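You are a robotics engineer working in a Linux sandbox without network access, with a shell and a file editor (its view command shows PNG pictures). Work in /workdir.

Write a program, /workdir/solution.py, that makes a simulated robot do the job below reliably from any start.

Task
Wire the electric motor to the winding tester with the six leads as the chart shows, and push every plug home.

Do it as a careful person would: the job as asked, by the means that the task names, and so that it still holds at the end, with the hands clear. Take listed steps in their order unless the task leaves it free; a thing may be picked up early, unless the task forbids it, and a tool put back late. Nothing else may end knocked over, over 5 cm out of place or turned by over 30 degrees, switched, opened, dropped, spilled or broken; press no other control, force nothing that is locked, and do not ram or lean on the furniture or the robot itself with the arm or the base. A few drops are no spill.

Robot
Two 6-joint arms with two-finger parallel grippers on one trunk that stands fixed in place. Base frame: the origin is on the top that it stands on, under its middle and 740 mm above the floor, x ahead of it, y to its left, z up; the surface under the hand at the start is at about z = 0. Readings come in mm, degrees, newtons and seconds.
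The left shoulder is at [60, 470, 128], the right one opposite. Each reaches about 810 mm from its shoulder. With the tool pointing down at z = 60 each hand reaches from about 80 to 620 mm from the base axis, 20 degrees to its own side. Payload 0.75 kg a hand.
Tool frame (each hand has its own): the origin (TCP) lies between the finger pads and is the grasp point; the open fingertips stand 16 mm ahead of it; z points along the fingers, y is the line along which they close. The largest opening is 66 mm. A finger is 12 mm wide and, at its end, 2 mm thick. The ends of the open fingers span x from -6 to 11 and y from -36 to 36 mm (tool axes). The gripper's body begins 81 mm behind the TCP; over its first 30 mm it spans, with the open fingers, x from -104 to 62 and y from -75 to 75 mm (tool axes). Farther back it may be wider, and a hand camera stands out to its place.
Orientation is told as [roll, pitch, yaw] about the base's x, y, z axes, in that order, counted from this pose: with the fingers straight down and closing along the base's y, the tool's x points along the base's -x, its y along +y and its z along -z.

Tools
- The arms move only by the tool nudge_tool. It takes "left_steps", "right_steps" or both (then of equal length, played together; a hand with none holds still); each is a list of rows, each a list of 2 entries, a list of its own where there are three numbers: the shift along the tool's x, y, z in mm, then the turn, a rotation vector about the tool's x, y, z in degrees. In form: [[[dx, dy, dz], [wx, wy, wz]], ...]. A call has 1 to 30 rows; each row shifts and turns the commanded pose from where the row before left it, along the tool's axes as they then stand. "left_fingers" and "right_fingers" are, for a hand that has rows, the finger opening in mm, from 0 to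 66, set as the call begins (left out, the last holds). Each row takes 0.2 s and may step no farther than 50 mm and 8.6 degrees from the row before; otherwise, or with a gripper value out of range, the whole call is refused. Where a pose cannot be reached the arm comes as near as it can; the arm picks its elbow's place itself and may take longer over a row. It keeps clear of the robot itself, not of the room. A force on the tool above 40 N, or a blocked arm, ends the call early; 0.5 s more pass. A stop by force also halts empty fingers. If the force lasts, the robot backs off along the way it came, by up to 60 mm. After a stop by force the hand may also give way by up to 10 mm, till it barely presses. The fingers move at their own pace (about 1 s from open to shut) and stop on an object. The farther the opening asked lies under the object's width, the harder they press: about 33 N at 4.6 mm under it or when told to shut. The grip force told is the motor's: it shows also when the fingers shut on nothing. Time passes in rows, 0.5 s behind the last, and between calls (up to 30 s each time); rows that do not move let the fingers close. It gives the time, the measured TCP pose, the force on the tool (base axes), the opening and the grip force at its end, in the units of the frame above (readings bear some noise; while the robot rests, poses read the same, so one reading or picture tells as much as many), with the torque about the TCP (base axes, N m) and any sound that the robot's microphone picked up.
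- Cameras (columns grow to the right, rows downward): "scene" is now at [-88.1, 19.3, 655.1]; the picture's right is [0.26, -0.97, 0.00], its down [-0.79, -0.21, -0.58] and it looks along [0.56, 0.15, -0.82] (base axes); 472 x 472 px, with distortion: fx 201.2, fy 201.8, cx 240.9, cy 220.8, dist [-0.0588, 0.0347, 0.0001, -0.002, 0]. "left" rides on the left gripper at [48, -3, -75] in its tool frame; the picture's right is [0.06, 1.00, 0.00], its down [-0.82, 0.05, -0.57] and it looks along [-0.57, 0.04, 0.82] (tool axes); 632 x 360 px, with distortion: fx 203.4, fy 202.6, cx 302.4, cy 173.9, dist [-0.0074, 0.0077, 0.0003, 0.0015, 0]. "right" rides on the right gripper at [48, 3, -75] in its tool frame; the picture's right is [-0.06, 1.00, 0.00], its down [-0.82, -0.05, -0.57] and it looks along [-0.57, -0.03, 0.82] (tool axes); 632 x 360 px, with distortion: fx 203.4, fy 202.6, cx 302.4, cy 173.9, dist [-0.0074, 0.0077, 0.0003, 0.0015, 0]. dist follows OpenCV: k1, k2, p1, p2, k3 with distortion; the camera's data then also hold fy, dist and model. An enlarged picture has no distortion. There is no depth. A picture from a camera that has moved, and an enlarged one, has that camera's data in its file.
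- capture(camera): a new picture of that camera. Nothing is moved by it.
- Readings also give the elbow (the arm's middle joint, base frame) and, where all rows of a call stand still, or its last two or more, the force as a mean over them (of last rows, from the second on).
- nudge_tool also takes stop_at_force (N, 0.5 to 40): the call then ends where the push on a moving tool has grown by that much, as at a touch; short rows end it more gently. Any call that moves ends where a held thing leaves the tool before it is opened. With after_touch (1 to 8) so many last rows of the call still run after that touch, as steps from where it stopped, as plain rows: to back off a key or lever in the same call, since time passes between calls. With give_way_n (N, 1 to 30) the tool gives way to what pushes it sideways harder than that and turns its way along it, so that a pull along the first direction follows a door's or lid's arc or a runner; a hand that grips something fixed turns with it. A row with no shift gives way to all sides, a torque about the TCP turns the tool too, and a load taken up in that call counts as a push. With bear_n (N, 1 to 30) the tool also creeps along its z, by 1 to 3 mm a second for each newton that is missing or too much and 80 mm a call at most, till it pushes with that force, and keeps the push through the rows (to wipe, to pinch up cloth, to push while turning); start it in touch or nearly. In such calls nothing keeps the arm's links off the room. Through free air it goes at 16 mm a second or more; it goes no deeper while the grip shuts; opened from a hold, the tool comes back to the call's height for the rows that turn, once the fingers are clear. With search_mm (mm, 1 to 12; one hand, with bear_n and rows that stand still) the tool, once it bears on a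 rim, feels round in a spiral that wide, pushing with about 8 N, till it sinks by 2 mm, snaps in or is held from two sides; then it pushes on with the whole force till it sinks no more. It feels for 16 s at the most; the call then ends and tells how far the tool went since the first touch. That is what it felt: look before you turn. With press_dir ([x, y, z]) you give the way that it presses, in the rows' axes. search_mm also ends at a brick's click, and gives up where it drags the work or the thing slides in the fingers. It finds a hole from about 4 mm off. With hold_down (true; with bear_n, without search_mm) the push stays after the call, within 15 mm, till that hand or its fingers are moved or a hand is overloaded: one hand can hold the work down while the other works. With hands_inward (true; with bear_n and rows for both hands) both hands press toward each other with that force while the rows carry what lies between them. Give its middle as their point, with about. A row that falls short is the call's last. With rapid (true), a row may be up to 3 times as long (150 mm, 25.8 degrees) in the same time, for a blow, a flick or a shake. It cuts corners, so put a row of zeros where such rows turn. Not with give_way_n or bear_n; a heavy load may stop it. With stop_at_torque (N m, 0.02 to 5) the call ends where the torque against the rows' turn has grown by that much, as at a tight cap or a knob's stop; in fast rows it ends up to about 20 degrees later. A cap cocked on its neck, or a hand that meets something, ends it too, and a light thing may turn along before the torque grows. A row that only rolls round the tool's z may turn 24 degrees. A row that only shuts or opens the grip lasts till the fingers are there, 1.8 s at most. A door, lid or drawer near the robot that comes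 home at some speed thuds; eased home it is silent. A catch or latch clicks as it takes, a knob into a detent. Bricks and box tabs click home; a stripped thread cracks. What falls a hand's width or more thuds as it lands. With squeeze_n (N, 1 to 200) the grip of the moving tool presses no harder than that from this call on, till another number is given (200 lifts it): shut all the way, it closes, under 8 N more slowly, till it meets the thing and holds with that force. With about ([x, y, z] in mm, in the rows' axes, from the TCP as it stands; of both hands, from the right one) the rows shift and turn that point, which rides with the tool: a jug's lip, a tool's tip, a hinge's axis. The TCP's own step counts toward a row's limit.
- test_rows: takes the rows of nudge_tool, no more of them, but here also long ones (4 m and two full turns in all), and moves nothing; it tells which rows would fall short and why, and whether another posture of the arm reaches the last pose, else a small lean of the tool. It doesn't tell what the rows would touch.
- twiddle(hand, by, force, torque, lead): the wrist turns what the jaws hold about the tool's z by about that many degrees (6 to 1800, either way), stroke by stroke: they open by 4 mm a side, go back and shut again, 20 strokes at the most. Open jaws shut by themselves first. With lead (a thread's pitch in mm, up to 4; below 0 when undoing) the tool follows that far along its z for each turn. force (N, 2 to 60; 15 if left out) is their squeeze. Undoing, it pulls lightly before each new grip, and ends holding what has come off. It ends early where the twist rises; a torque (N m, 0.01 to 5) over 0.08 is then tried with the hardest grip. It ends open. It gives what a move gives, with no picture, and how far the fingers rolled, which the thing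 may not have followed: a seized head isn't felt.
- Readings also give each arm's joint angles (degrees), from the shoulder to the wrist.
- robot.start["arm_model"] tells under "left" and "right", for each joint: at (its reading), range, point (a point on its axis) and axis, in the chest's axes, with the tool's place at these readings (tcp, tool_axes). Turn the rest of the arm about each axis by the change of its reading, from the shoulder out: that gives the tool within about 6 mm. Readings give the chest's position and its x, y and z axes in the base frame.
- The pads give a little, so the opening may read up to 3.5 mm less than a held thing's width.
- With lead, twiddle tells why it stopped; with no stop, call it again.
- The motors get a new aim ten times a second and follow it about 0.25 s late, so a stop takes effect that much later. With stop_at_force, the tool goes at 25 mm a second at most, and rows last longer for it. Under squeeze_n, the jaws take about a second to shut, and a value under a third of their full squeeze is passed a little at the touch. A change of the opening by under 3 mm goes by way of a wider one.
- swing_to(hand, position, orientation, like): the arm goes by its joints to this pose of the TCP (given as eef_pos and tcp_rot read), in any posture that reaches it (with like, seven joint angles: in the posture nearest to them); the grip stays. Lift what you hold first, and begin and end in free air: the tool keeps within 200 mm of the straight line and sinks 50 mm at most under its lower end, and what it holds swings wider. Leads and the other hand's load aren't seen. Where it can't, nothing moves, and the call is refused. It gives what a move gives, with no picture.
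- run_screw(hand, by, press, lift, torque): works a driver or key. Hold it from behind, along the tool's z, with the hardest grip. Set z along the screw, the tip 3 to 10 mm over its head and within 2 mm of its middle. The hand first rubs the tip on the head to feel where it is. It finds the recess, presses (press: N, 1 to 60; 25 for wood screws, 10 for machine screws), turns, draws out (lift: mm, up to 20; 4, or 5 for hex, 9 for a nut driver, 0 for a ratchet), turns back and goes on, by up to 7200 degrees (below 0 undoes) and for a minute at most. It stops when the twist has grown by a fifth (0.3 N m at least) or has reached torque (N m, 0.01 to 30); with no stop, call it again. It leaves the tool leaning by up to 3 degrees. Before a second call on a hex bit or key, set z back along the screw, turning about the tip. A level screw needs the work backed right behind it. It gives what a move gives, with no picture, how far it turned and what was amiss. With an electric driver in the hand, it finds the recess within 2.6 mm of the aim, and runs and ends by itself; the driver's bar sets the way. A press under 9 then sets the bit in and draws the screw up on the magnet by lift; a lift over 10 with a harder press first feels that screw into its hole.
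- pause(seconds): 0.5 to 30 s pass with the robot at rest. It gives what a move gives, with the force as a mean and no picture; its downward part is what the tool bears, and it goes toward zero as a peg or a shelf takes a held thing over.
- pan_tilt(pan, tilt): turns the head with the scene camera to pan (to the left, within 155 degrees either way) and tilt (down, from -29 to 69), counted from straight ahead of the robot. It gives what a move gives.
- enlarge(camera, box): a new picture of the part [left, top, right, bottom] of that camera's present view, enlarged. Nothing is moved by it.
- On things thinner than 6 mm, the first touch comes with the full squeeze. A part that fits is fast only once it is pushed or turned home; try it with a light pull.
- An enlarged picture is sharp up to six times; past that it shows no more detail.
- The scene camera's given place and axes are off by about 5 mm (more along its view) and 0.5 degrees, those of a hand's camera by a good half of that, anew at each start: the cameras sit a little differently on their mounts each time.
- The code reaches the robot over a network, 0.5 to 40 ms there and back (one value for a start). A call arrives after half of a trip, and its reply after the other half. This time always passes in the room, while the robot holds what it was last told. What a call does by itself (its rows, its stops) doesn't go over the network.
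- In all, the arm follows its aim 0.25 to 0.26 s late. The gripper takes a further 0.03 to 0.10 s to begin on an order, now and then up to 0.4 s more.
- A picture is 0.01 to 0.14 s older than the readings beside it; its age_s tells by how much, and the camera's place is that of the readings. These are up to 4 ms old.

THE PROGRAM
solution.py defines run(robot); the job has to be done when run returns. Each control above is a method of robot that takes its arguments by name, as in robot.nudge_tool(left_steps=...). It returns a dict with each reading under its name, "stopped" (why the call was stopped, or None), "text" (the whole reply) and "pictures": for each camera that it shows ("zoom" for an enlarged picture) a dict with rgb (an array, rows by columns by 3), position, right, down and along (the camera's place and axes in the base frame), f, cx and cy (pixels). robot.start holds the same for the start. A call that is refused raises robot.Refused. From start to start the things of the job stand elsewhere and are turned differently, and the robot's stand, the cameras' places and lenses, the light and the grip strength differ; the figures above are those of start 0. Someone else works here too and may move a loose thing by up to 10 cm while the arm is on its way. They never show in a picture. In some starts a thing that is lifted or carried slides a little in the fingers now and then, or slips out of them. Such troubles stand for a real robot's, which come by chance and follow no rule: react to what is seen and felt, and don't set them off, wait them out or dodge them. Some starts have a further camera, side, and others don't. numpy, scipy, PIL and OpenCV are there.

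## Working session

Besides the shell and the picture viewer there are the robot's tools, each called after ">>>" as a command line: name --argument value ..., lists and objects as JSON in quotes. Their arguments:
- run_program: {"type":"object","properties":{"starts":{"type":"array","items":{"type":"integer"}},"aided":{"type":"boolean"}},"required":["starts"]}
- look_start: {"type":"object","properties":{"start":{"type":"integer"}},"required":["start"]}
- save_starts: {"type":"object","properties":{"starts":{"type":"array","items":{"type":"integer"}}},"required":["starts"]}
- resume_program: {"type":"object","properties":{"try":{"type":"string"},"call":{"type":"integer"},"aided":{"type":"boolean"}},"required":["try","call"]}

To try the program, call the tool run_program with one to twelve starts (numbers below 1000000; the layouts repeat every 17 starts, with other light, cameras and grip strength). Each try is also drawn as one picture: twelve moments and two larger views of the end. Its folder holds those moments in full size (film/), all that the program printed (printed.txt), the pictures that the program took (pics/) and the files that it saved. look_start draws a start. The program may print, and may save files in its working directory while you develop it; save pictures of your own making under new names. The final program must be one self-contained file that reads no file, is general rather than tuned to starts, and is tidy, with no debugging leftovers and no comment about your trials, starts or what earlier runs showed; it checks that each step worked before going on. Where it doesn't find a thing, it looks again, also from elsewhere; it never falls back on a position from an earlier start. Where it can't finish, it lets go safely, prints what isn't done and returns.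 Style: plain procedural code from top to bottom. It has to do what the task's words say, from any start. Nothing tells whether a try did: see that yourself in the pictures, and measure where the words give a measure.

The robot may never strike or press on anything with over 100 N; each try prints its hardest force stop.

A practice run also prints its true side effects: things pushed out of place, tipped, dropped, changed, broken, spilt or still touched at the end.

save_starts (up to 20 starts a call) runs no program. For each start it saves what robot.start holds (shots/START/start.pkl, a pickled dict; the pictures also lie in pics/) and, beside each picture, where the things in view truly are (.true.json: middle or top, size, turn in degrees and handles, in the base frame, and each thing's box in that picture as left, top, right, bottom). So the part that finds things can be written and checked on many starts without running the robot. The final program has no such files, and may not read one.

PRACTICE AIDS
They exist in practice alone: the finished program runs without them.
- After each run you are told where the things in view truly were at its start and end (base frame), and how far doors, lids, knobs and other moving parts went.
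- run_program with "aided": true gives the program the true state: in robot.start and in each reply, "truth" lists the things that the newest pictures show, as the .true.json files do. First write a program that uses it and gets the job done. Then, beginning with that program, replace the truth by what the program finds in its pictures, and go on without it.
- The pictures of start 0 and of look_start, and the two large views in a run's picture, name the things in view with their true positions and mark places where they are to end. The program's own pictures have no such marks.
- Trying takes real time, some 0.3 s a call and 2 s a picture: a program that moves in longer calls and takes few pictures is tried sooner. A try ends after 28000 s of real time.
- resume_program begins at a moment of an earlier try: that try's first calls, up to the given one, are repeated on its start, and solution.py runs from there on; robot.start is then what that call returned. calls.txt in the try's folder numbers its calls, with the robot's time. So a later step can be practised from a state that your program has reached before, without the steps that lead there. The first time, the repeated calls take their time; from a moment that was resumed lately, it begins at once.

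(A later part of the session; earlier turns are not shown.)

View /workdir/v/m1.png

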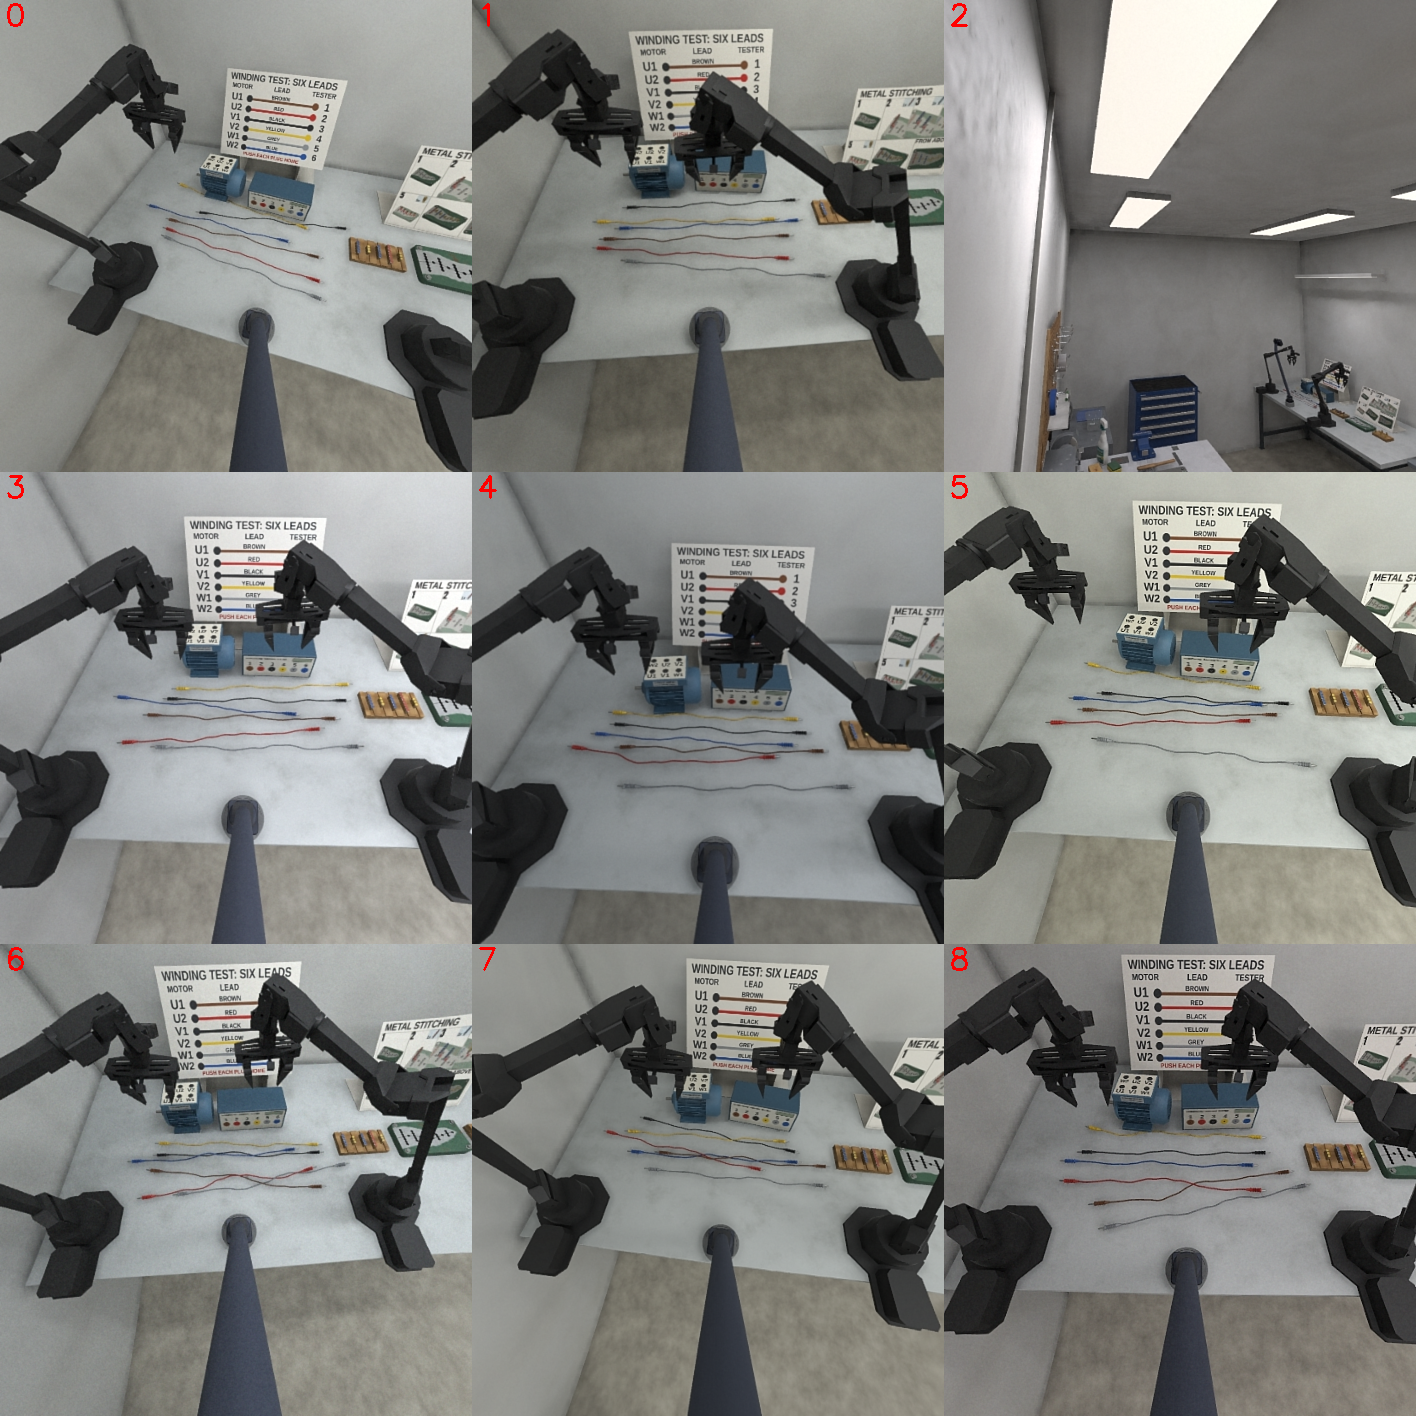

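View /workdir/v/m2.png

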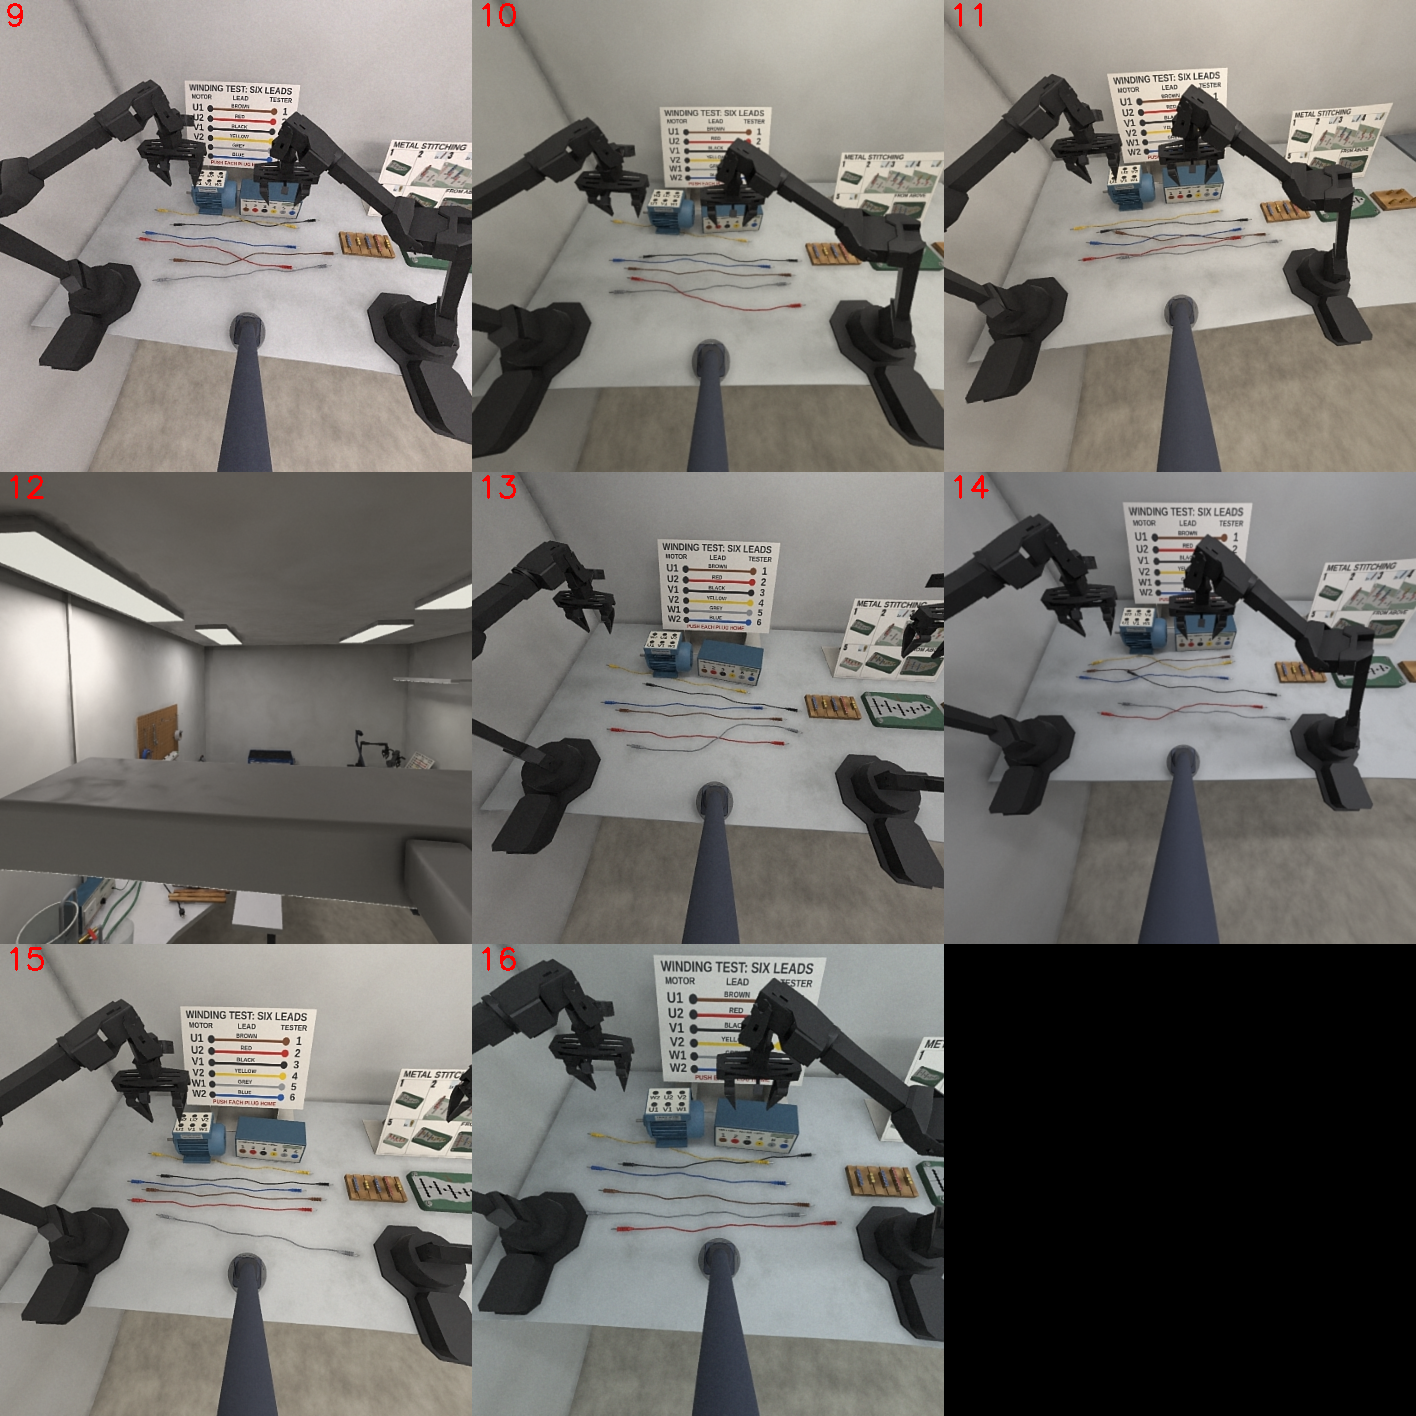

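```bash
cd /workdir; python3 -c "
import json,glob
for s in range(17):
    th={}
    for f in glob.glob(f'shots/{s}/pics/*.true.json'):
        for t in json.load(open(f))['things']:
            th[(t['name'],tuple(t['centre']))]=t
    print('--',s)
    names=sorted(set(k[0] for k in th))
    out=[]
    for k in sorted(th):
        t=th[k]
        if 'lead' in k[0]: continue
        if 'plug' in k[0]: out.append('%s(%d,%d,%d|%d)'%(k[0][:3],*t['centre'],t.get('yaw',999)))
        else: print({a:b for a,b in t.items() if a!='box'})
    print(' '.join(out))
"
```

```text
-- 0
bla(358,302,6|-174) bla(428,-256,6|-174) blu(314,-41,6|177) blu(337,521,6|177) bro(277,-155,6|177) bro(293,407,6|177) gre(134,-169,6|170) gre(213,387,6|171) red(190,-162,6|173) red(248,397,6|173)
-- 1
bla(400,-310,6|179) bla(402,252,6|179) blu(316,-298,6|179) blu(319,265,6|178) bro(261,-253,6|177) bro(282,308,6|177) gre(123,-329,6|171) gre(202,228,6|171) red(185,-235,6|172) red(250,323,6|172)
-- 2
bla(318,-206,6|176) bla(344,356,6|176) blu(314,-84,6|178) blu(322,478,6|178) bro(283,-222,6|178) bro(286,340,6|178) gre(179,412,6|-178) gre(208,-149,6|-178) red(239,430,6|179) red(240,-132,6|179)
-- 3
bla(352,243,6|179) bla(358,-319,6|179) blu(303,-148,6|174) blu(354,412,6|174) bro(289,-269,6|179) bro(289,293,6|179) gre(183,243,6|-180) gre(197,-319,6|-180) red(195,346,6|-175) red(251,-213,6|-176)
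-- 4
bla(346,-253,6|178) bla(357,309,6|178) blu(304,-204,6|177) blu(321,357,6|177) bro(280,271,6|-176) bro(286,-289,6|180) gre(167,230,6|-180) gre(182,-331,6|-180) red(263,-147,6|-177) red(272,411,6|173)
-- 5
bla(330,-287,6|178) bla(342,275,6|178) blu(319,360,6|179) blu(323,-202,6|179) bro(279,319,6|180) bro(288,-243,6|180) gre(139,-309,6|174) gre(185,251,6|174) red(231,401,6|-178) red(264,-160,6|-178)
-- 6
bla(261,-293,6|179) bla(289,267,6|178) blu(270,355,6|180) blu(279,-205,6|-172) bro(131,-269,6|171) bro(227,282,6|169) gre(136,181,6|-177) gre(206,-374,6|-175) red(132,297,6|-175) red(196,-254,6|-121)
-- 7
bla(347,-222,6|171) bla(430,334,6|172) blu(276,334,6|-179) blu(302,-225,6|-161) bro(284,235,6|-179) bro(297,-325,6|-179) gre(215,254,6|179) gre(222,-308,6|179) red(260,-98,6|172) red(349,455,6|170)
-- 8
bla(350,329,6|179) bla(356,-233,6|179) blu(309,-187,6|178) blu(316,375,6|178) bro(175,252,6|-173) bro(286,-295,6|-173) gre(109,209,6|-168) gre(239,-337,6|-168) red(224,-201,6|174) red(245,358,6|178)
-- 9
bla(354,320,6|-172) bla(437,-229,6|-168) blu(303,-142,6|179) blu(303,420,6|179) bro(201,272,6|-177) bro(290,-278,6|-175) gre(124,304,6|-170) gre(236,-247,6|-170) red(219,-122,6|178) red(272,433,6|177)
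-- 10
bla(315,-313,6|176) bla(336,245,6|-174) blu(291,-204,6|173) blu(319,356,6|179) bro(257,-272,6|176) bro(285,289,6|176) gre(198,314,6|-178) gre(223,-248,6|-178) red(149,-277,6|-178) red(246,268,6|170)
-- 11
bla(317,-289,6|175) bla(328,273,6|-177) blu(276,-250,6|-108) blu(280,307,6|169) bro(243,-338,6|174) bro(315,214,6|167) gre(208,-377,6|178) gre(209,185,6|179) red(216,322,6|-179) red(240,-239,6|-180)
-- 12
{'name': 'electric motor', 'centre': [494.0, 153.0, 73.0], 'size': [210.0, 124.0, 146.0], 'yaw': -88.0, 'tilt': 0, 'foot_top_z': [0.0, 146.0]}
bla(357,252,6|-179) bla(382,-309,6|-179) blu(321,-151,6|178) blu(332,410,6|178) bro(297,271,6|180) bro(307,-291,6|180) red(264,-170,6|178) red(273,392,6|178) yel(394,-222,6|177) yel(416,340,6|177)
-- 13
bla(322,-274,6|170) bla(405,282,6|170) blu(311,415,6|-180) blu(322,-146,6|-180) bro(279,-212,6|178) bro(282,350,6|178) gre(150,267,6|173) gre(238,-262,6|163) red(189,-207,6|178) red(203,354,6|178)
-- 14
bla(241,-338,6|169) bla(342,208,6|144) blu(315,-164,6|172) blu(321,393,6|168) bro(352,371,6|-175) bro(420,-183,6|-174) gre(147,-350,6|173) gre(206,209,6|174) red(168,277,6|170) red(192,-275,6|173)
-- 15
bla(297,309,6|179) bla(298,-253,6|179) blu(267,406,6|179) blu(269,-156,6|179) bro(239,-219,6|179) bro(239,343,6|179) gre(72,-289,6|171) gre(149,268,6|171) red(197,378,6|179) red(201,-184,6|179)
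-- 16
bla(265,292,6|177) bla(325,-265,6|-173) blu(223,-173,6|176) blu(248,387,6|174) bro(159,-234,6|177) bro(175,328,6|177) gre(107,357,6|-179) gre(129,-204,6|-179) red(68,261,6|-177) red(110,-299,6|-177)
```

```bash
cd /workdir; cat > solution.py <<'EOF'
import numpy as np, cv2, pickle
from scipy.spatial.transform import Rotation as Rot
R0=np.diag([-1.,1,-1])
def rot_of(rpy): return Rot.from_euler('xyz',rpy,degrees=True).as_matrix()@R0
def rpy_of(R): return Rot.from_matrix(R@R0.T).as_euler('xyz',degrees=True)
def run(robot):
    s=robot.start
    print(s['text']); print(s.keys())
    print([a for a in dir(robot) if not a.startswith('_')])
    def show(tag,r):
        print('==',tag); print(r['text'])
        print({k:(v if k not in('pictures','text','truth') else None) for k,v in r.items()})
        print(list(r.get('pictures',{}).keys()))
        if 'truth' in r:
            for t in (r['truth'] if isinstance(r['truth'],list) else [r['truth']]): print('   ',t)
    r=robot.swing_to(hand='right',position=[330,-60,120],orientation=[0,-25,0]); show('swing',r)
    r=robot.capture(camera='right'); show('cap',r)
    r=robot.enlarge(camera='right',box=[200,20,400,180]); show('enl',r)
    z=r['pictures']['zoom']; print({k:(v if k!='rgb' else v.shape) for k,v in z.items()})
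    r=robot.enlarge(camera='right',box=[0,0,632,360])
    z=r['pictures']['zoom']; print({k:(v if k!='rgb' else v.shape) for k,v in z.items()})
    r=robot.swing_to(hand='left',position=[440,200,240],orientation=[0,0,0]); show('swing',r)
    r=robot.enlarge(camera='left',box=[150,0,450,220])
    z=r['pictures']['zoom']; print({k:(v if k!='rgb' else v.shape) for k,v in z.items()})
    r=robot.enlarge(camera='scene',box=[150,100,330,250])
    r=robot.nudge_tool(left_steps=[[[0,0,-10],[0,0,0]]]); show('nudge',r)
EOF
```

```text
(no output)
```

>>> run_program --starts '[1]' --aided true

```text
start 1: the program ran to its end; ended at 4 s after 8 calls; force stops 0; side effects: none; picture: runs/003_start1/film.png
truly, at the start (base frame, mm): grey lead middle [163.0, -51.0, 2.0]; grey plug middle [202.0, 228.0, 6.0], turned 171.0 degrees; grey plug middle [123.0, -329.0, 6.0], turned 171.0 degrees; red lead middle [217.0, 44.0, 2.0]; red plug middle [250.0, 323.0, 6.0], turned 172.0 degrees; red plug middle [185.0, -235.0, 6.0], turned 172.0 degrees; brown lead middle [270.0, 28.0, 2.0]; brown plug middle [282.0, 308.0, 6.0], turned 177.0 degrees; brown plug middle [261.0, -253.0, 6.0], turned 177.0 degrees; blue lead middle [315.0, -16.0, 2.0]; blue plug middle [319.0, 265.0, 6.0], turned 178.0 degrees; blue plug middle [316.0, -298.0, 6.0], turned 179.0 degrees; black lead middle [401.0, -29.0, 2.0]; black plug middle [402.0, 252.0, 6.0], turned 179.0 degrees; black plug middle [400.0, -310.0, 6.0], turned 179.0 degrees; yellow lead middle [337.0, 61.0, 2.0]
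truly, at the end (base frame, mm): grey lead middle [163.0, -51.0, 2.0]; grey plug middle [202.0, 228.0, 6.0], turned 171.0 degrees; grey plug middle [123.0, -329.0, 6.0], turned 171.0 degrees; red lead middle [217.0, 44.0, 2.0]; red plug middle [250.0, 323.0, 6.0], turned 172.0 degrees; red plug middle [185.0, -235.0, 6.0], turned 172.0 degrees; brown lead middle [270.0, 28.0, 2.0]; brown plug middle [282.0, 308.0, 6.0], turned 177.0 degrees; brown plug middle [261.0, -253.0, 6.0], turned 177.0 degrees; blue lead middle [315.0, -16.0, 2.0]; blue plug middle [319.0, 265.0, 6.0], turned 178.0 degrees; blue plug middle [316.0, -298.0, 6.0], turned 179.0 degrees; black lead middle [401.0, -29.0, 2.0]; black plug middle [402.0, 252.0, 6.0], turned 179.0 degrees; black plug middle [400.0, -310.0, 6.0], turned 179.0 degrees; yellow lead middle [337.0, 61.0, 2.0]
 0.0], [0.0, 0.0, 1.0]], 'head pan, tilt': [-3.3, 57.8], 'truth': None, 'pictures': None}
[]
    {'name': 'grey lead', 'centre': [163.0, -51.0, 2.0], 'corners': [[127.0, -300.0, 6.0], [127.0, -300.0, 6.0], [198.0, 199.0, 6.0], [198.0, 199.0, 6.0]], 'top_z': 6.0}
    {'name': 'grey plug', 'centre': [202.0, 228.0, 6.0], 'size': [12.0, 12.0, 62.0], 'yaw': 171.0, 'tilt': 90, 'foot_top_z': [0.0, 12.0]}
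    {'name': 'grey plug', 'centre': [123.0, -329.0, 6.0], 'size': [12.0, 12.0, 62.0], 'yaw': 171.0, 'tilt': 90, 'foot_top_z': [0.0, 12.0]}
    {'name': 'red lead', 'centre': [217.0, 44.0, 2.0], 'corners': [[188.0, -206.0, 6.0], [188.0, -206.0, 6.0], [247.0, 295.0, 6.0], [247.0, 295.0, 6.0]], 'top_z': 6.0}
    {'name': 'red plug', 'centre': [250.0, 323.0, 6.0], 'size': [12.0, 12.0, 62.0], 'yaw': 172.0, 'tilt': 90, 'foot_top_z': [0.0, 12.0]}
    {'name': 'red plug', 'centre': [185.0, -235.0, 6.0], 'size': [12.0, 12.0, 62.0], 'yaw': 172.0, 'tilt': 90, 'foot_top_z': [0.0, 12.0]}
    {'name': 'brown lead', 'centre': [270.0, 28.0, 2.0], 'corners': [[281.0, 279.0, 6.0], [262.0, -224.0, 6.0], [262.0, -224.0, 6.0], [281.0, 279.0, 6.0]], 'top_z': 6.0}
    {'name': 'brown plug', 'centre': [282.0, 308.0, 6.0], 'size': [12.0, 12.0, 62.0], 'yaw': 177.0, 'tilt': 90, 'foot_top_z': [0.0, 12.0]}
    {'name': 'brown plug', 'centre': [261.0, -253.0, 6.0], 'size': [12.0, 12.0, 62.0], 'yaw': 177.0, 'tilt': 90, 'foot_top_z': [0.0, 12.0]}
    {'name': 'blue lead', 'centre': [315.0, -16.0, 2.0], 'corners': [[319.0, 236.0, 6.0], [316.0, -269.0, 6.0], [316.0, -269.0, 6.0], [319.0, 236.0, 6.0]], 'top_z': 6.0}
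    {'name': 'blue plug', 'centre': [319.0, 265.0, 6.0], 'size': [12.0, 12.0, 62.0], 'yaw': 178.0, 'tilt': 90, 'foot_top_z': [0.0, 12.0]}
    {'name': 'blue plug', 'centre': [316.0, -298.0, 6.0], 'size': [12.0, 12.0, 62.0], 'yaw': 179.0, 'tilt': 90, 'foot_top_z': [0.0, 12.0]}
    {'name': 'black lead', 'centre': [401.0, -29.0, 2.0], 'corners': [[402.0, 223.0, 6.0], [401.0, -281.0, 6.0], [401.0, -281.0, 6.0], [402.0, 223.0, 6.0]], 'top_z': 6.0}
    {'name': 'black plug', 'centre': [402.0, 252.0, 6.0], 'size': [12.0, 12.0, 62.0], 'yaw': 179.0, 'tilt': 90, 'foot_top_z': [0.0, 12.0]}
    {'name': 'black plug', 'centre': [400.0, -310.0, 6.0], 'size': [12.0, 12.0, 62.0], 'yaw': 179.0, 'tilt': 90, 'foot_top_z': [0.0, 12.0]}
    {'name': 'yellow lead', 'centre': [337.0, 61.0, 2.0], 'corners': [[326.0, -191.0, 6.0], [326.0, -191.0, 6.0], [347.0, 313.0, 6.0], [347.0, 313.0, 6.0]], 'top_z': 6.0}
```

```bash
cd /workdir/runs/003_start1; ls -R . | head -60; cat calls.txt; grep -v "^    {'name'" printed.txt | cut -c1-600
```

```text
.:
calls.txt
film
film.png
pics
printed.txt
solution.py

./film:
00_0s.png
01_0s.png
02_0s.png
03_0s.png
04_0s.png
05_0s.png
06_4s.png
07_4s.png
08_4s.png
09_4s.png
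10_4s.png
11_4s.png

./pics:
000_left.json
000_left.png
000_right.json
000_right.png
000_scene.json
000_scene.png
002_right.json
002_right.png
003_zoom.json
003_zoom.png
004_zoom.json
004_zoom.png
006_zoom.json
006_zoom.png
007_zoom.json
007_zoom.png
1 1.8 s swing_to
2 1.8 s capture
3 1.9 s enlarge
4 1.9 s enlarge
5 3.0 s swing_to
6 3.0 s enlarge
7 3.0 s enlarge
8 3.7 s nudge_tool
time: 0.0
left_eef_pos: [302.2, 185.5, 308.4]
left_tcp_rot: [0.4, 0.3, 0.0]
left_ft_force: [0.2, 0.1, 0.2]
left_ft_torque: [0.02, 0.02, -0.02]
left_grip_width: 66.0
left_gripper_force: 0.0
left_joint angles: [49.6, 5.6, 0.0, 67.5, 0.0, 107.4, 49.5]
left_elbow: [116.8, 403.1, 421.0]
right_eef_pos: [287.4, -37.2, 264.1]
right_tcp_rot: [-0.6, 0.5, 0.2]
right_ft_force: [-0.5, 0.6, 0.2]
right_ft_torque: [0.0, -0.04, 0.02]
right_grip_width: 66.0
right_gripper_force: 0.0
right_joint angles: [62.2, 33.9, 0.0, 32.6, 0.2, 114.3, 62.1]
right_elbow: [161.1, -277.8, 343.8]
chest position: [-0.0, -0.1, 128.0]
chest axes: [[1.0, 0.0004, 0.0], [-0.0004, 1.0, 0.0], [0.0, 0.0, 1.0]]
head pan, tilt: [-3.3, 57.8]
dict_keys(['stopped', 'text', 'time', 'left_eef_pos', 'left_tcp_rot', 'left_ft_force', 'left_ft_torque', 'left_grip_width', 'left_gripper_force', 'left_joint angles', 'left_elbow', 'right_eef_pos', 'right_tcp_rot', 'right_ft_force', 'right_ft_torque', 'right_grip_width', 'right_gripper_force', 'right_joint angles', 'right_elbow', 'chest position', 'chest axes', 'head pan, tilt', 'truth', 'pictures', 'arm_model'])
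['Refused', 'start']
== swing
time: 1.8
left_eef_pos: [302.5, 185.1, 308.3]
left_tcp_rot: [0.3, 0.2, 0.0]
left_ft_force: [1.1, -1.6, 1.5]
left_ft_torque: [0.12, 0.09, 0.02]
left_grip_width: 66.0
left_gripper_force: 0.0
left_joint angles: [49.6, 5.6, 0.0, 67.5, 0.0, 107.3, 49.5]
left_elbow: [116.8, 403.1, 421.0]
right_eef_pos: [329.6, -61.9, 99.1]
right_tcp_rot: [-2.6, -23.5, 0.7]
right_ft_force: [2.9, 5.2, 0.2]
right_ft_torque: [-0.11, 0.03, -0.05]
right_grip_width: 66.0
right_gripper_force: 0.1
right_joint angles: [65.5, 23.4, 0.0, 85.6, -24.7, 65.2, 74.7]
right_elbow: [132.0, -311.7, 380.1]
chest position: [-0.0, -0.1, 128.0]
chest axes: [[1.0, 0.0, 0.0], [0.0, 1.0, 0.0], [0.0, 0.0, 1.0]]
head pan, tilt: [-3.3, 57.8]
{'stopped': None, 'text': None, 'time': 1.8, 'left_eef_pos': [302.5, 185.1, 308.3], 'left_tcp_rot': [0.3, 0.2, 0.0], 'left_ft_force': [1.1, -1.6, 1.5], 'left_ft_torque': [0.12, 0.09, 0.02], 'left_grip_width': 66.0, 'left_gripper_force': 0.0, 'left_joint angles': [49.6, 5.6, 0.0, 67.5, 0.0, 107.3, 49.5], 'left_elbow': [116.8, 403.1, 421.0], 'right_eef_pos': [329.6, -61.9, 99.1], 'right_tcp_rot': [-2.6, -23.5, 0.7], 'right_ft_force': [2.9, 5.2, 0.2], 'right_ft_torque': [-0.11, 0.03, -0.05], 'right_grip_width': 66.0, 'right_gripper_force': 0.1, 'right_joint angles': [65.5, 23.4, 0.0, 85.6, -24.7,
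[]
== cap
taken
{'stopped': None, 'text': None, 'taken': '', 'truth': None, 'pictures': None}
['right']
== enl
2.22 times; it has an f, cx and cy of its own
{'stopped': None, 'text': None, '2.22 times; it has an f, cx and cy of its own': '', 'truth': None, 'pictures': None}
['zoom']
{'position': array([255.9, -57.6, 149.8]), 'right': array([ 0.061 ,  0.998 , -0.0177]), 'down': array([ 0.5184, -0.0166,  0.855 ]), 'along': array([ 0.8529, -0.0613, -0.5184]), 'f': 451.3, 'cx': 321.9, 'cy': 343.7, 'age_s': 0.035, 'rgb': (357, 632, 3)}
{'position': array([255.9, -57.6, 149.8]), 'right': array([ 0.0608,  0.998 , -0.0178]), 'down': array([ 0.5183, -0.0164,  0.855 ]), 'along': array([ 0.853 , -0.0612, -0.5182]), 'f': 201.0, 'cx': 306.0, 'cy': 172.8, 'age_s': 0.022, 'rgb': (357, 632, 3)}
== swing
time: 3.0
left_eef_pos: [436.8, 200.9, 235.1]
left_tcp_rot: [0.5, 0.8, 0.0]
left_ft_force: [-5.1, 2.9, -2.5]
left_ft_torque: [0.08, 0.15, -0.01]
left_grip_width: 66.0
left_gripper_force: 0.1
left_joint angles: [35.5, 22.8, 0.0, 57.0, 0.1, 101.2, 35.5]
left_elbow: [198.8, 371.0, 381.0]
right_eef_pos: [329.5, -62.2, 99.2]
right_tcp_rot: [-2.6, -23.6, 0.7]
right_ft_force: [2.8, 5.6, -0.4]
right_ft_torque: [-0.14, 0.09, -0.1]
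right_grip_width: 66.0
right_gripper_force: 0.0
right_joint angles: [65.5, 23.3, 0.0, 85.7, -24.8, 65.1, 74.7]
right_elbow: [132.0, -311.7, 380.1]
chest position: [-0.0, -0.1, 128.0]
chest axes: [[1.0, 0.0, 0.0], [0.0, 1.0, 0.0], [0.0, 0.0, 1.0]]
head pan, tilt: [-3.3, 57.8]
{'stopped': None, 'text': None, 'time': 3.0, 'left_eef_pos': [436.8, 200.9, 235.1], 'left_tcp_rot': [0.5, 0.8, 0.0], 'left_ft_force': [-5.1, 2.9, -2.5], 'left_ft_torque': [0.08, 0.15, -0.01], 'left_grip_width': 66.0, 'left_gripper_force': 0.1, 'left_joint angles': [35.5, 22.8, 0.0, 57.0, 0.1, 101.2, 35.5], 'left_elbow': [198.8, 371.0, 381.0], 'right_eef_pos': [329.5, -62.2, 99.2], 'right_tcp_rot': [-2.6, -23.6, 0.7], 'right_ft_force': [2.8, 5.6, -0.4], 'right_ft_torque': [-0.14, 0.09, -0.1], 'right_grip_width': 66.0, 'right_gripper_force': 0.0, 'right_joint angles': [65.5, 23.3, 0.0, 85.7, -24
[]
{'position': array([390.3, 196.3, 309.8]), 'right': array([-0.0591,  0.9982,  0.0101]), 'down': array([0.8245, 0.043 , 0.5641]), 'along': array([ 0.5626,  0.0416, -0.8256]), 'f': 328.4, 'cx': 320.7, 'cy': 282.4, 'age_s': 0.028, 'rgb': (357, 632, 3)}
== nudge
time: 3.7
left_eef_pos: [438.4, 200.0, 243.8]
left_tcp_rot: [0.3, 0.5, -0.1]
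left_ft_force: [-5.9, 5.0, -3.4]
left_ft_torque: [-0.06, -0.09, -0.03]
left_grip_width: 66.0
left_gripper_force: 0.1
left_joint angles: [35.5, 23.4, 0.0, 54.4, 0.1, 102.9, 35.4]
left_elbow: [201.1, 368.9, 379.9]
right_eef_pos: [329.4, -62.2, 99.3]
right_tcp_rot: [-2.6, -23.6, 0.8]
right_ft_force: [1.7, 4.8, 0.1]
right_ft_torque: [-0.15, 0.05, -0.07]
right_grip_width: 66.0
right_gripper_force: 0.1
right_joint angles: [65.5, 23.3, 0.0, 85.8, -24.8, 65.1, 74.7]
right_elbow: [132.0, -311.7, 380.1]
left joints allow a turn about the tool's z of: [210.0, -140.0]
chest position: [-0.0, -0.1, 128.0]
chest axes: [[1.0, 0.0, 0.0], [0.0, 1.0, 0.0], [0.0, 0.0, 1.0]]
head pan, tilt: [-3.3, 57.8]
{'stopped': None, 'text': None, 'time': 3.7, 'left_eef_pos': [438.4, 200.0, 243.8], 'left_tcp_rot': [0.3, 0.5, -0.1], 'left_ft_force': [-5.9, 5.0, -3.4], 'left_ft_torque': [-0.06, -0.09, -0.03], 'left_grip_width': 66.0, 'left_gripper_force': 0.1, 'left_joint angles': [35.5, 23.4, 0.0, 54.4, 0.1, 102.9, 35.4], 'left_elbow': [201.1, 368.9, 379.9], 'right_eef_pos': [329.4, -62.2, 99.3], 'right_tcp_rot': [-2.6, -23.6, 0.8], 'right_ft_force': [1.7, 4.8, 0.1], 'right_ft_torque': [-0.15, 0.05, -0.07], 'right_grip_width': 66.0, 'right_gripper_force': 0.1, 'right_joint angles': [65.5, 23.3, 0.0, 85.8, 
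[]
```

```bash
cd /workdir; cat > mont.py <<'EOF'
import sys, cv2, numpy as np
def mont(files,out,cols=2,w=632,label=True):
    ims=[]
    for f in files:
        im=cv2.imread(f) if isinstance(f,str) else f
        s=w/im.shape[1]
        im=cv2.resize(im,None,fx=s,fy=s,interpolation=cv2.INTER_AREA if s<1 else cv2.INTER_CUBIC)
        if label and isinstance(f,str): cv2.putText(im,f.split('/')[-1][:-4],(3,14),0,0.5,(0,0,255),1)
        ims.append(im)
    rows=[]
    for i in range(0,len(ims),cols):
        r=ims[i:i+cols]; h=max(x.shape[0] for x in r)
        row=np.zeros((h,w*cols,3),np.uint8)
        for j,x in enumerate(r): row[:x.shape[0],j*w:j*w+x.shape[1]]=x[:,:w]
        rows.append(row)
    cv2.imwrite(out,np.vstack(rows))
if __name__=='__main__':
    mont(sys.argv[4:],sys.argv[1],int(sys.argv[2]),int(sys.argv[3]))
EOF
python3 mont.py v/a.png 2 632 runs/003_start1/pics/00{2_right,3_zoom,6_zoom,7_zoom}.png
```

```text
(no output)
```

View /workdir/v/a.png

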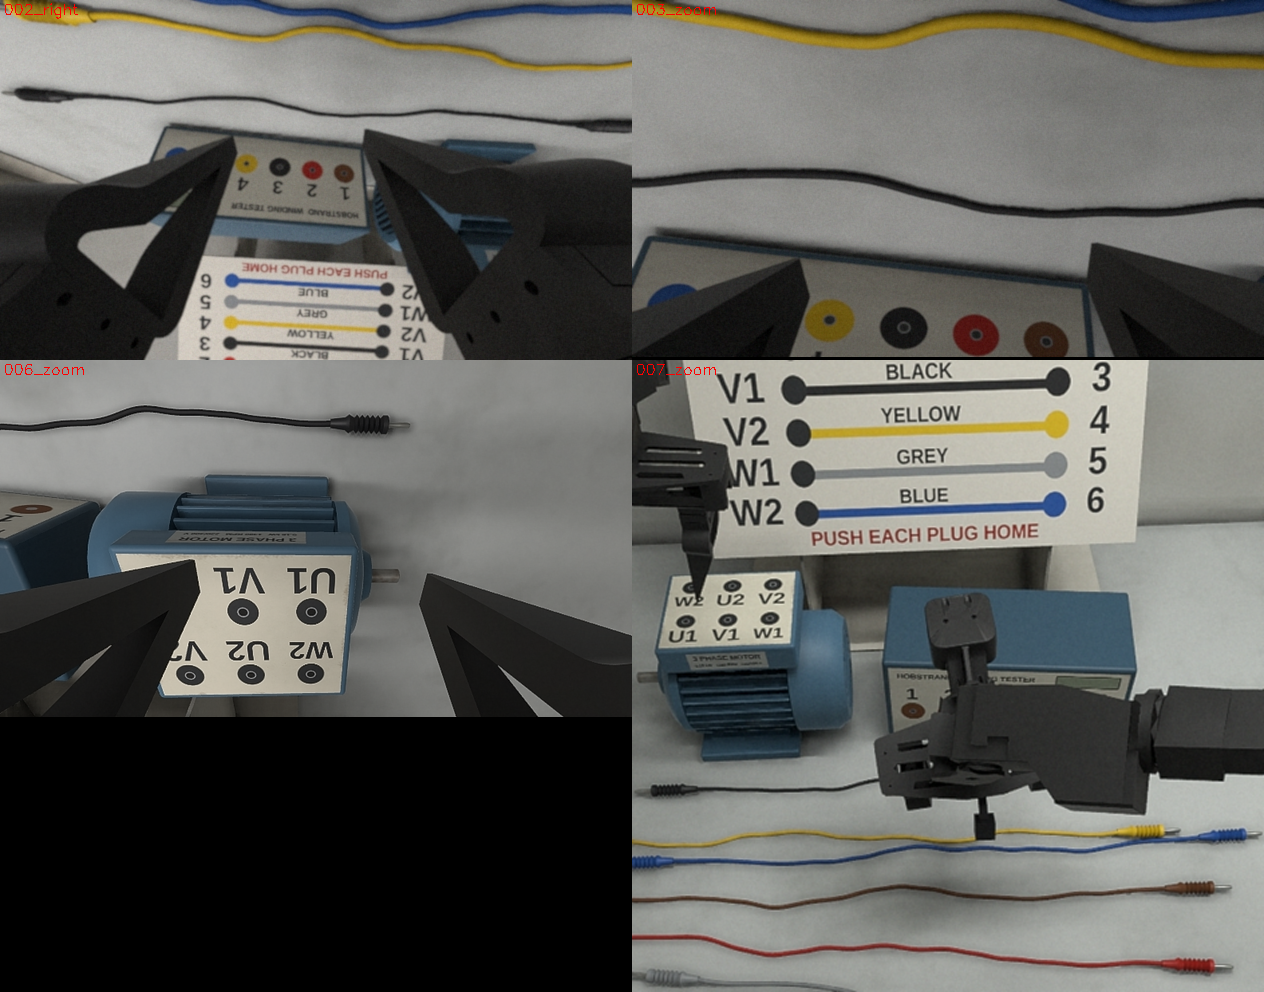

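```bash
cd /workdir
cat > lib0.py <<'EOF'
import numpy as np, cv2, pickle, time
from scipy.spatial.transform import Rotation as Rot
np.set_printoptions(precision=2,suppress=True,linewidth=200)
R0=np.diag([-1.,1,-1])
def rot_of(rpy): return Rot.from_euler('xyz',rpy,degrees=True).as_matrix()@R0
def rpy_of(R): return Rot.from_matrix(R@R0.T).as_euler('xyz',degrees=True)
def rv(R): return Rot.from_matrix(R).as_rotvec(degrees=True)
def rm(v): return Rot.from_rotvec(v,degrees=True).as_matrix()
IDX=[0,1,3,4,5,6]
def make_model(start,hand):
    m=start['arm_model'][hand]
    c=np.array(start['chest position'])
    U,_,Vt=np.linalg.svd(np.array(m['tool_axes']).T)
    return dict(at=np.array(m['at'])[IDX],pt=np.array(m['point'])[IDX]+c,ax=np.array([a/np.linalg.norm(a) for a in np.array(m['axis'])[IDX]]),tcp=np.array(m['tcp'])+c,R=U@Vt,rng=np.array(m['range'])[IDX])
def fk(m,q,full=False):
    R=np.eye(3);t=np.zeros(3);P=[];A=[]
    for i in range(6):
        P.append(R@m['pt'][i]+t);A.append(R@m['ax'][i])
        Ri=rm(m['ax'][i]*(q[i]-m['at'][i]))
        t=R@(m['pt'][i]-Ri@m['pt'][i])+t;R=R@Ri
    p=R@m['tcp']+t;Rt=R@m['R']
    if not full: return p,Rt
    P=np.array(P);A=np.array(A)
    J=np.vstack([np.cross(A,p-P).T*np.pi/180,A.T])
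    return p,Rt,J,P,A
def ik(m,p,R,q):
    q=np.array(q,float)
    for _ in range(60):
        p0,Rc,J,_,_=fk(m,q,True)
        e=np.r_[p-p0,rv(R@Rc.T)]
        if np.abs(e).max()<1e-4: break
        W=np.array([1,1,1,4,4,4.])
        Jw=J*W[:,None]
        d=np.linalg.solve(Jw.T@Jw+1e-3*np.eye(6),Jw.T@(e*W))
        q+=d*min(1,15/np.abs(d).max())
    return q
LOG=[];CMD={};LAST={}
def pose(h): return np.array(LAST[h+'_eef_pos']),rot_of(LAST[h+'_tcp_rot'])
def note(tag,h,r):
    LAST.update({k:v for k,v in r.items() if k!='pictures'})
    LOG.append(dict(tag=tag,hand=h,cmd=CMD.get(h),r={k:v for k,v in r.items() if k not in('pictures','arm_model')}))
def swing(robot,h,p,R,tag='swing',**kw):
    r=robot.swing_to(hand=h,position=list(map(float,p)),orientation=list(map(float,rpy_of(R))),**kw)
    CMD[h]=(np.array(p,float),R);note(tag,h,r);return r
def goto(robot,h,p,R,tag='go',n=None,still=0,fingers=None,**kw):
    p0,Rs=CMD[h];w=rv(Rs.T@R)
    n=n or int(max(1,np.ceil(np.linalg.norm(p-p0)/30),np.ceil(np.linalg.norm(w)/8)))
    rows=[];Rc=Rs
    for i in range(n):
        rows.append([(Rc.T@(p-p0)/n).tolist(),(w/n).tolist()]);Rc=Rc@rm(w/n)
    rows+=[[[0,0,0],[0,0,0]]]*still
    kw[h+'_steps']=rows
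    if fingers is not None: kw[h+'_fingers']=fingers
    r=robot.nudge_tool(**kw);CMD[h]=(np.array(p,float),R);note(tag,h,r);return r
def zoom(robot,h,box):
    r=robot.enlarge(camera=h,box=box);z=r['pictures']['zoom']
    LOG.append(dict(tag='zoom',hand=h,pic=z,truth=r.get('truth'),r=dict(LAST)));return z
def save(robot): pickle.dump(dict(log=LOG,start={k:v for k,v in robot.start.items()}),open('log.pkl','wb'))
EOF
cat > e1.py <<'EOF'
def run(robot):
    LAST.update(robot.start)
    for h in('left','right'): CMD[h]=pose(h)
    rng=np.random.default_rng(0)
    t0=time.time()
    swing(robot,'left',[250,380,300],rot_of([0,0,0]))
    for h,p,R in [('right',[380,-60,110],rot_of([0,-20,0]))]:
        p=np.array(p,float)
        swing(robot,h,p,R)
        for k in range(3): note('pause',h,robot.pause(seconds=1))
        for ax in range(3):
            for d in [1]*8+[-1]*12+[4]:
                e=np.zeros(3);e[ax]=d
                goto(robot,h,CMD[h][0]+e,R,tag='step%d'%ax)
            note('pause',h,robot.pause(seconds=2))
    print(time.time()-t0)
    for k in range(40):
        p=np.array([rng.uniform(200,420),rng.uniform(-350,0),rng.uniform(120,260)])
        R=rm([0,0,rng.uniform(-60,60)])@rot_of([rng.uniform(-20,20),rng.uniform(-40,30),0])
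        try: swing(robot,'right',p,R,tag='rand')
        except robot.Refused as e: print('ref',e);continue
        note('randp','right',robot.pause(seconds=1.5))
    print(time.time()-t0)
    save(robot)
EOF
cat lib0.py e1.py > solution.py
```

```text
(no output)
```

>>> run_program --starts '[1]'

```text
start 1: the program ran to its end; ended at 191 s after 147 calls; force stops 0; side effects: none; picture: runs/004_start1/film.png
truly, at the start (base frame, mm): grey lead middle [163.0, -51.0, 2.0]; grey plug middle [202.0, 228.0, 6.0], turned 171.0 degrees; grey plug middle [123.0, -329.0, 6.0], turned 171.0 degrees; red lead middle [217.0, 44.0, 2.0]; red plug middle [250.0, 323.0, 6.0], turned 172.0 degrees; red plug middle [185.0, -235.0, 6.0], turned 172.0 degrees; brown lead middle [270.0, 28.0, 2.0]; brown plug middle [282.0, 308.0, 6.0], turned 177.0 degrees; brown plug middle [261.0, -253.0, 6.0], turned 177.0 degrees; blue lead middle [315.0, -16.0, 2.0]; blue plug middle [319.0, 265.0, 6.0], turned 178.0 degrees; blue plug middle [316.0, -298.0, 6.0], turned 179.0 degrees; black lead middle [401.0, -29.0, 2.0]; black plug middle [402.0, 252.0, 6.0], turned 179.0 degrees; black plug middle [400.0, -310.0, 6.0], turned 179.0 degrees; yellow lead middle [337.0, 61.0, 2.0]
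truly, at the end (base frame, mm): grey lead middle [163.0, -51.0, 2.0]; grey plug middle [202.0, 228.0, 6.0], turned 171.0 degrees; grey plug middle [123.0, -329.0, 6.0], turned 171.0 degrees; red lead middle [217.0, 44.0, 2.0]; red plug middle [250.0, 323.0, 6.0], turned 172.0 degrees; red plug middle [185.0, -235.0, 6.0], turned 172.0 degrees; brown lead middle [270.0, 28.0, 2.0]; brown plug middle [282.0, 308.0, 6.0], turned 177.0 degrees; brown plug middle [261.0, -253.0, 6.0], turned 177.0 degrees; blue lead middle [315.0, -16.0, 2.0]; blue plug middle [319.0, 265.0, 6.0], turned 178.0 degrees; blue plug middle [316.0, -298.0, 6.0], turned 179.0 degrees; black lead middle [401.0, -29.0, 2.0]; black plug middle [402.0, 252.0, 6.0], turned 179.0 degrees; black plug middle [400.0, -310.0, 6.0], turned 179.0 degrees; yellow lead middle [337.0, 61.0, 2.0]
54.63838577270508
ref it found no way there; nothing moved
ref it found no way there; nothing moved
ref it found no way there; nothing moved
ref it found no way there; nothing moved
169.82204818725586
```

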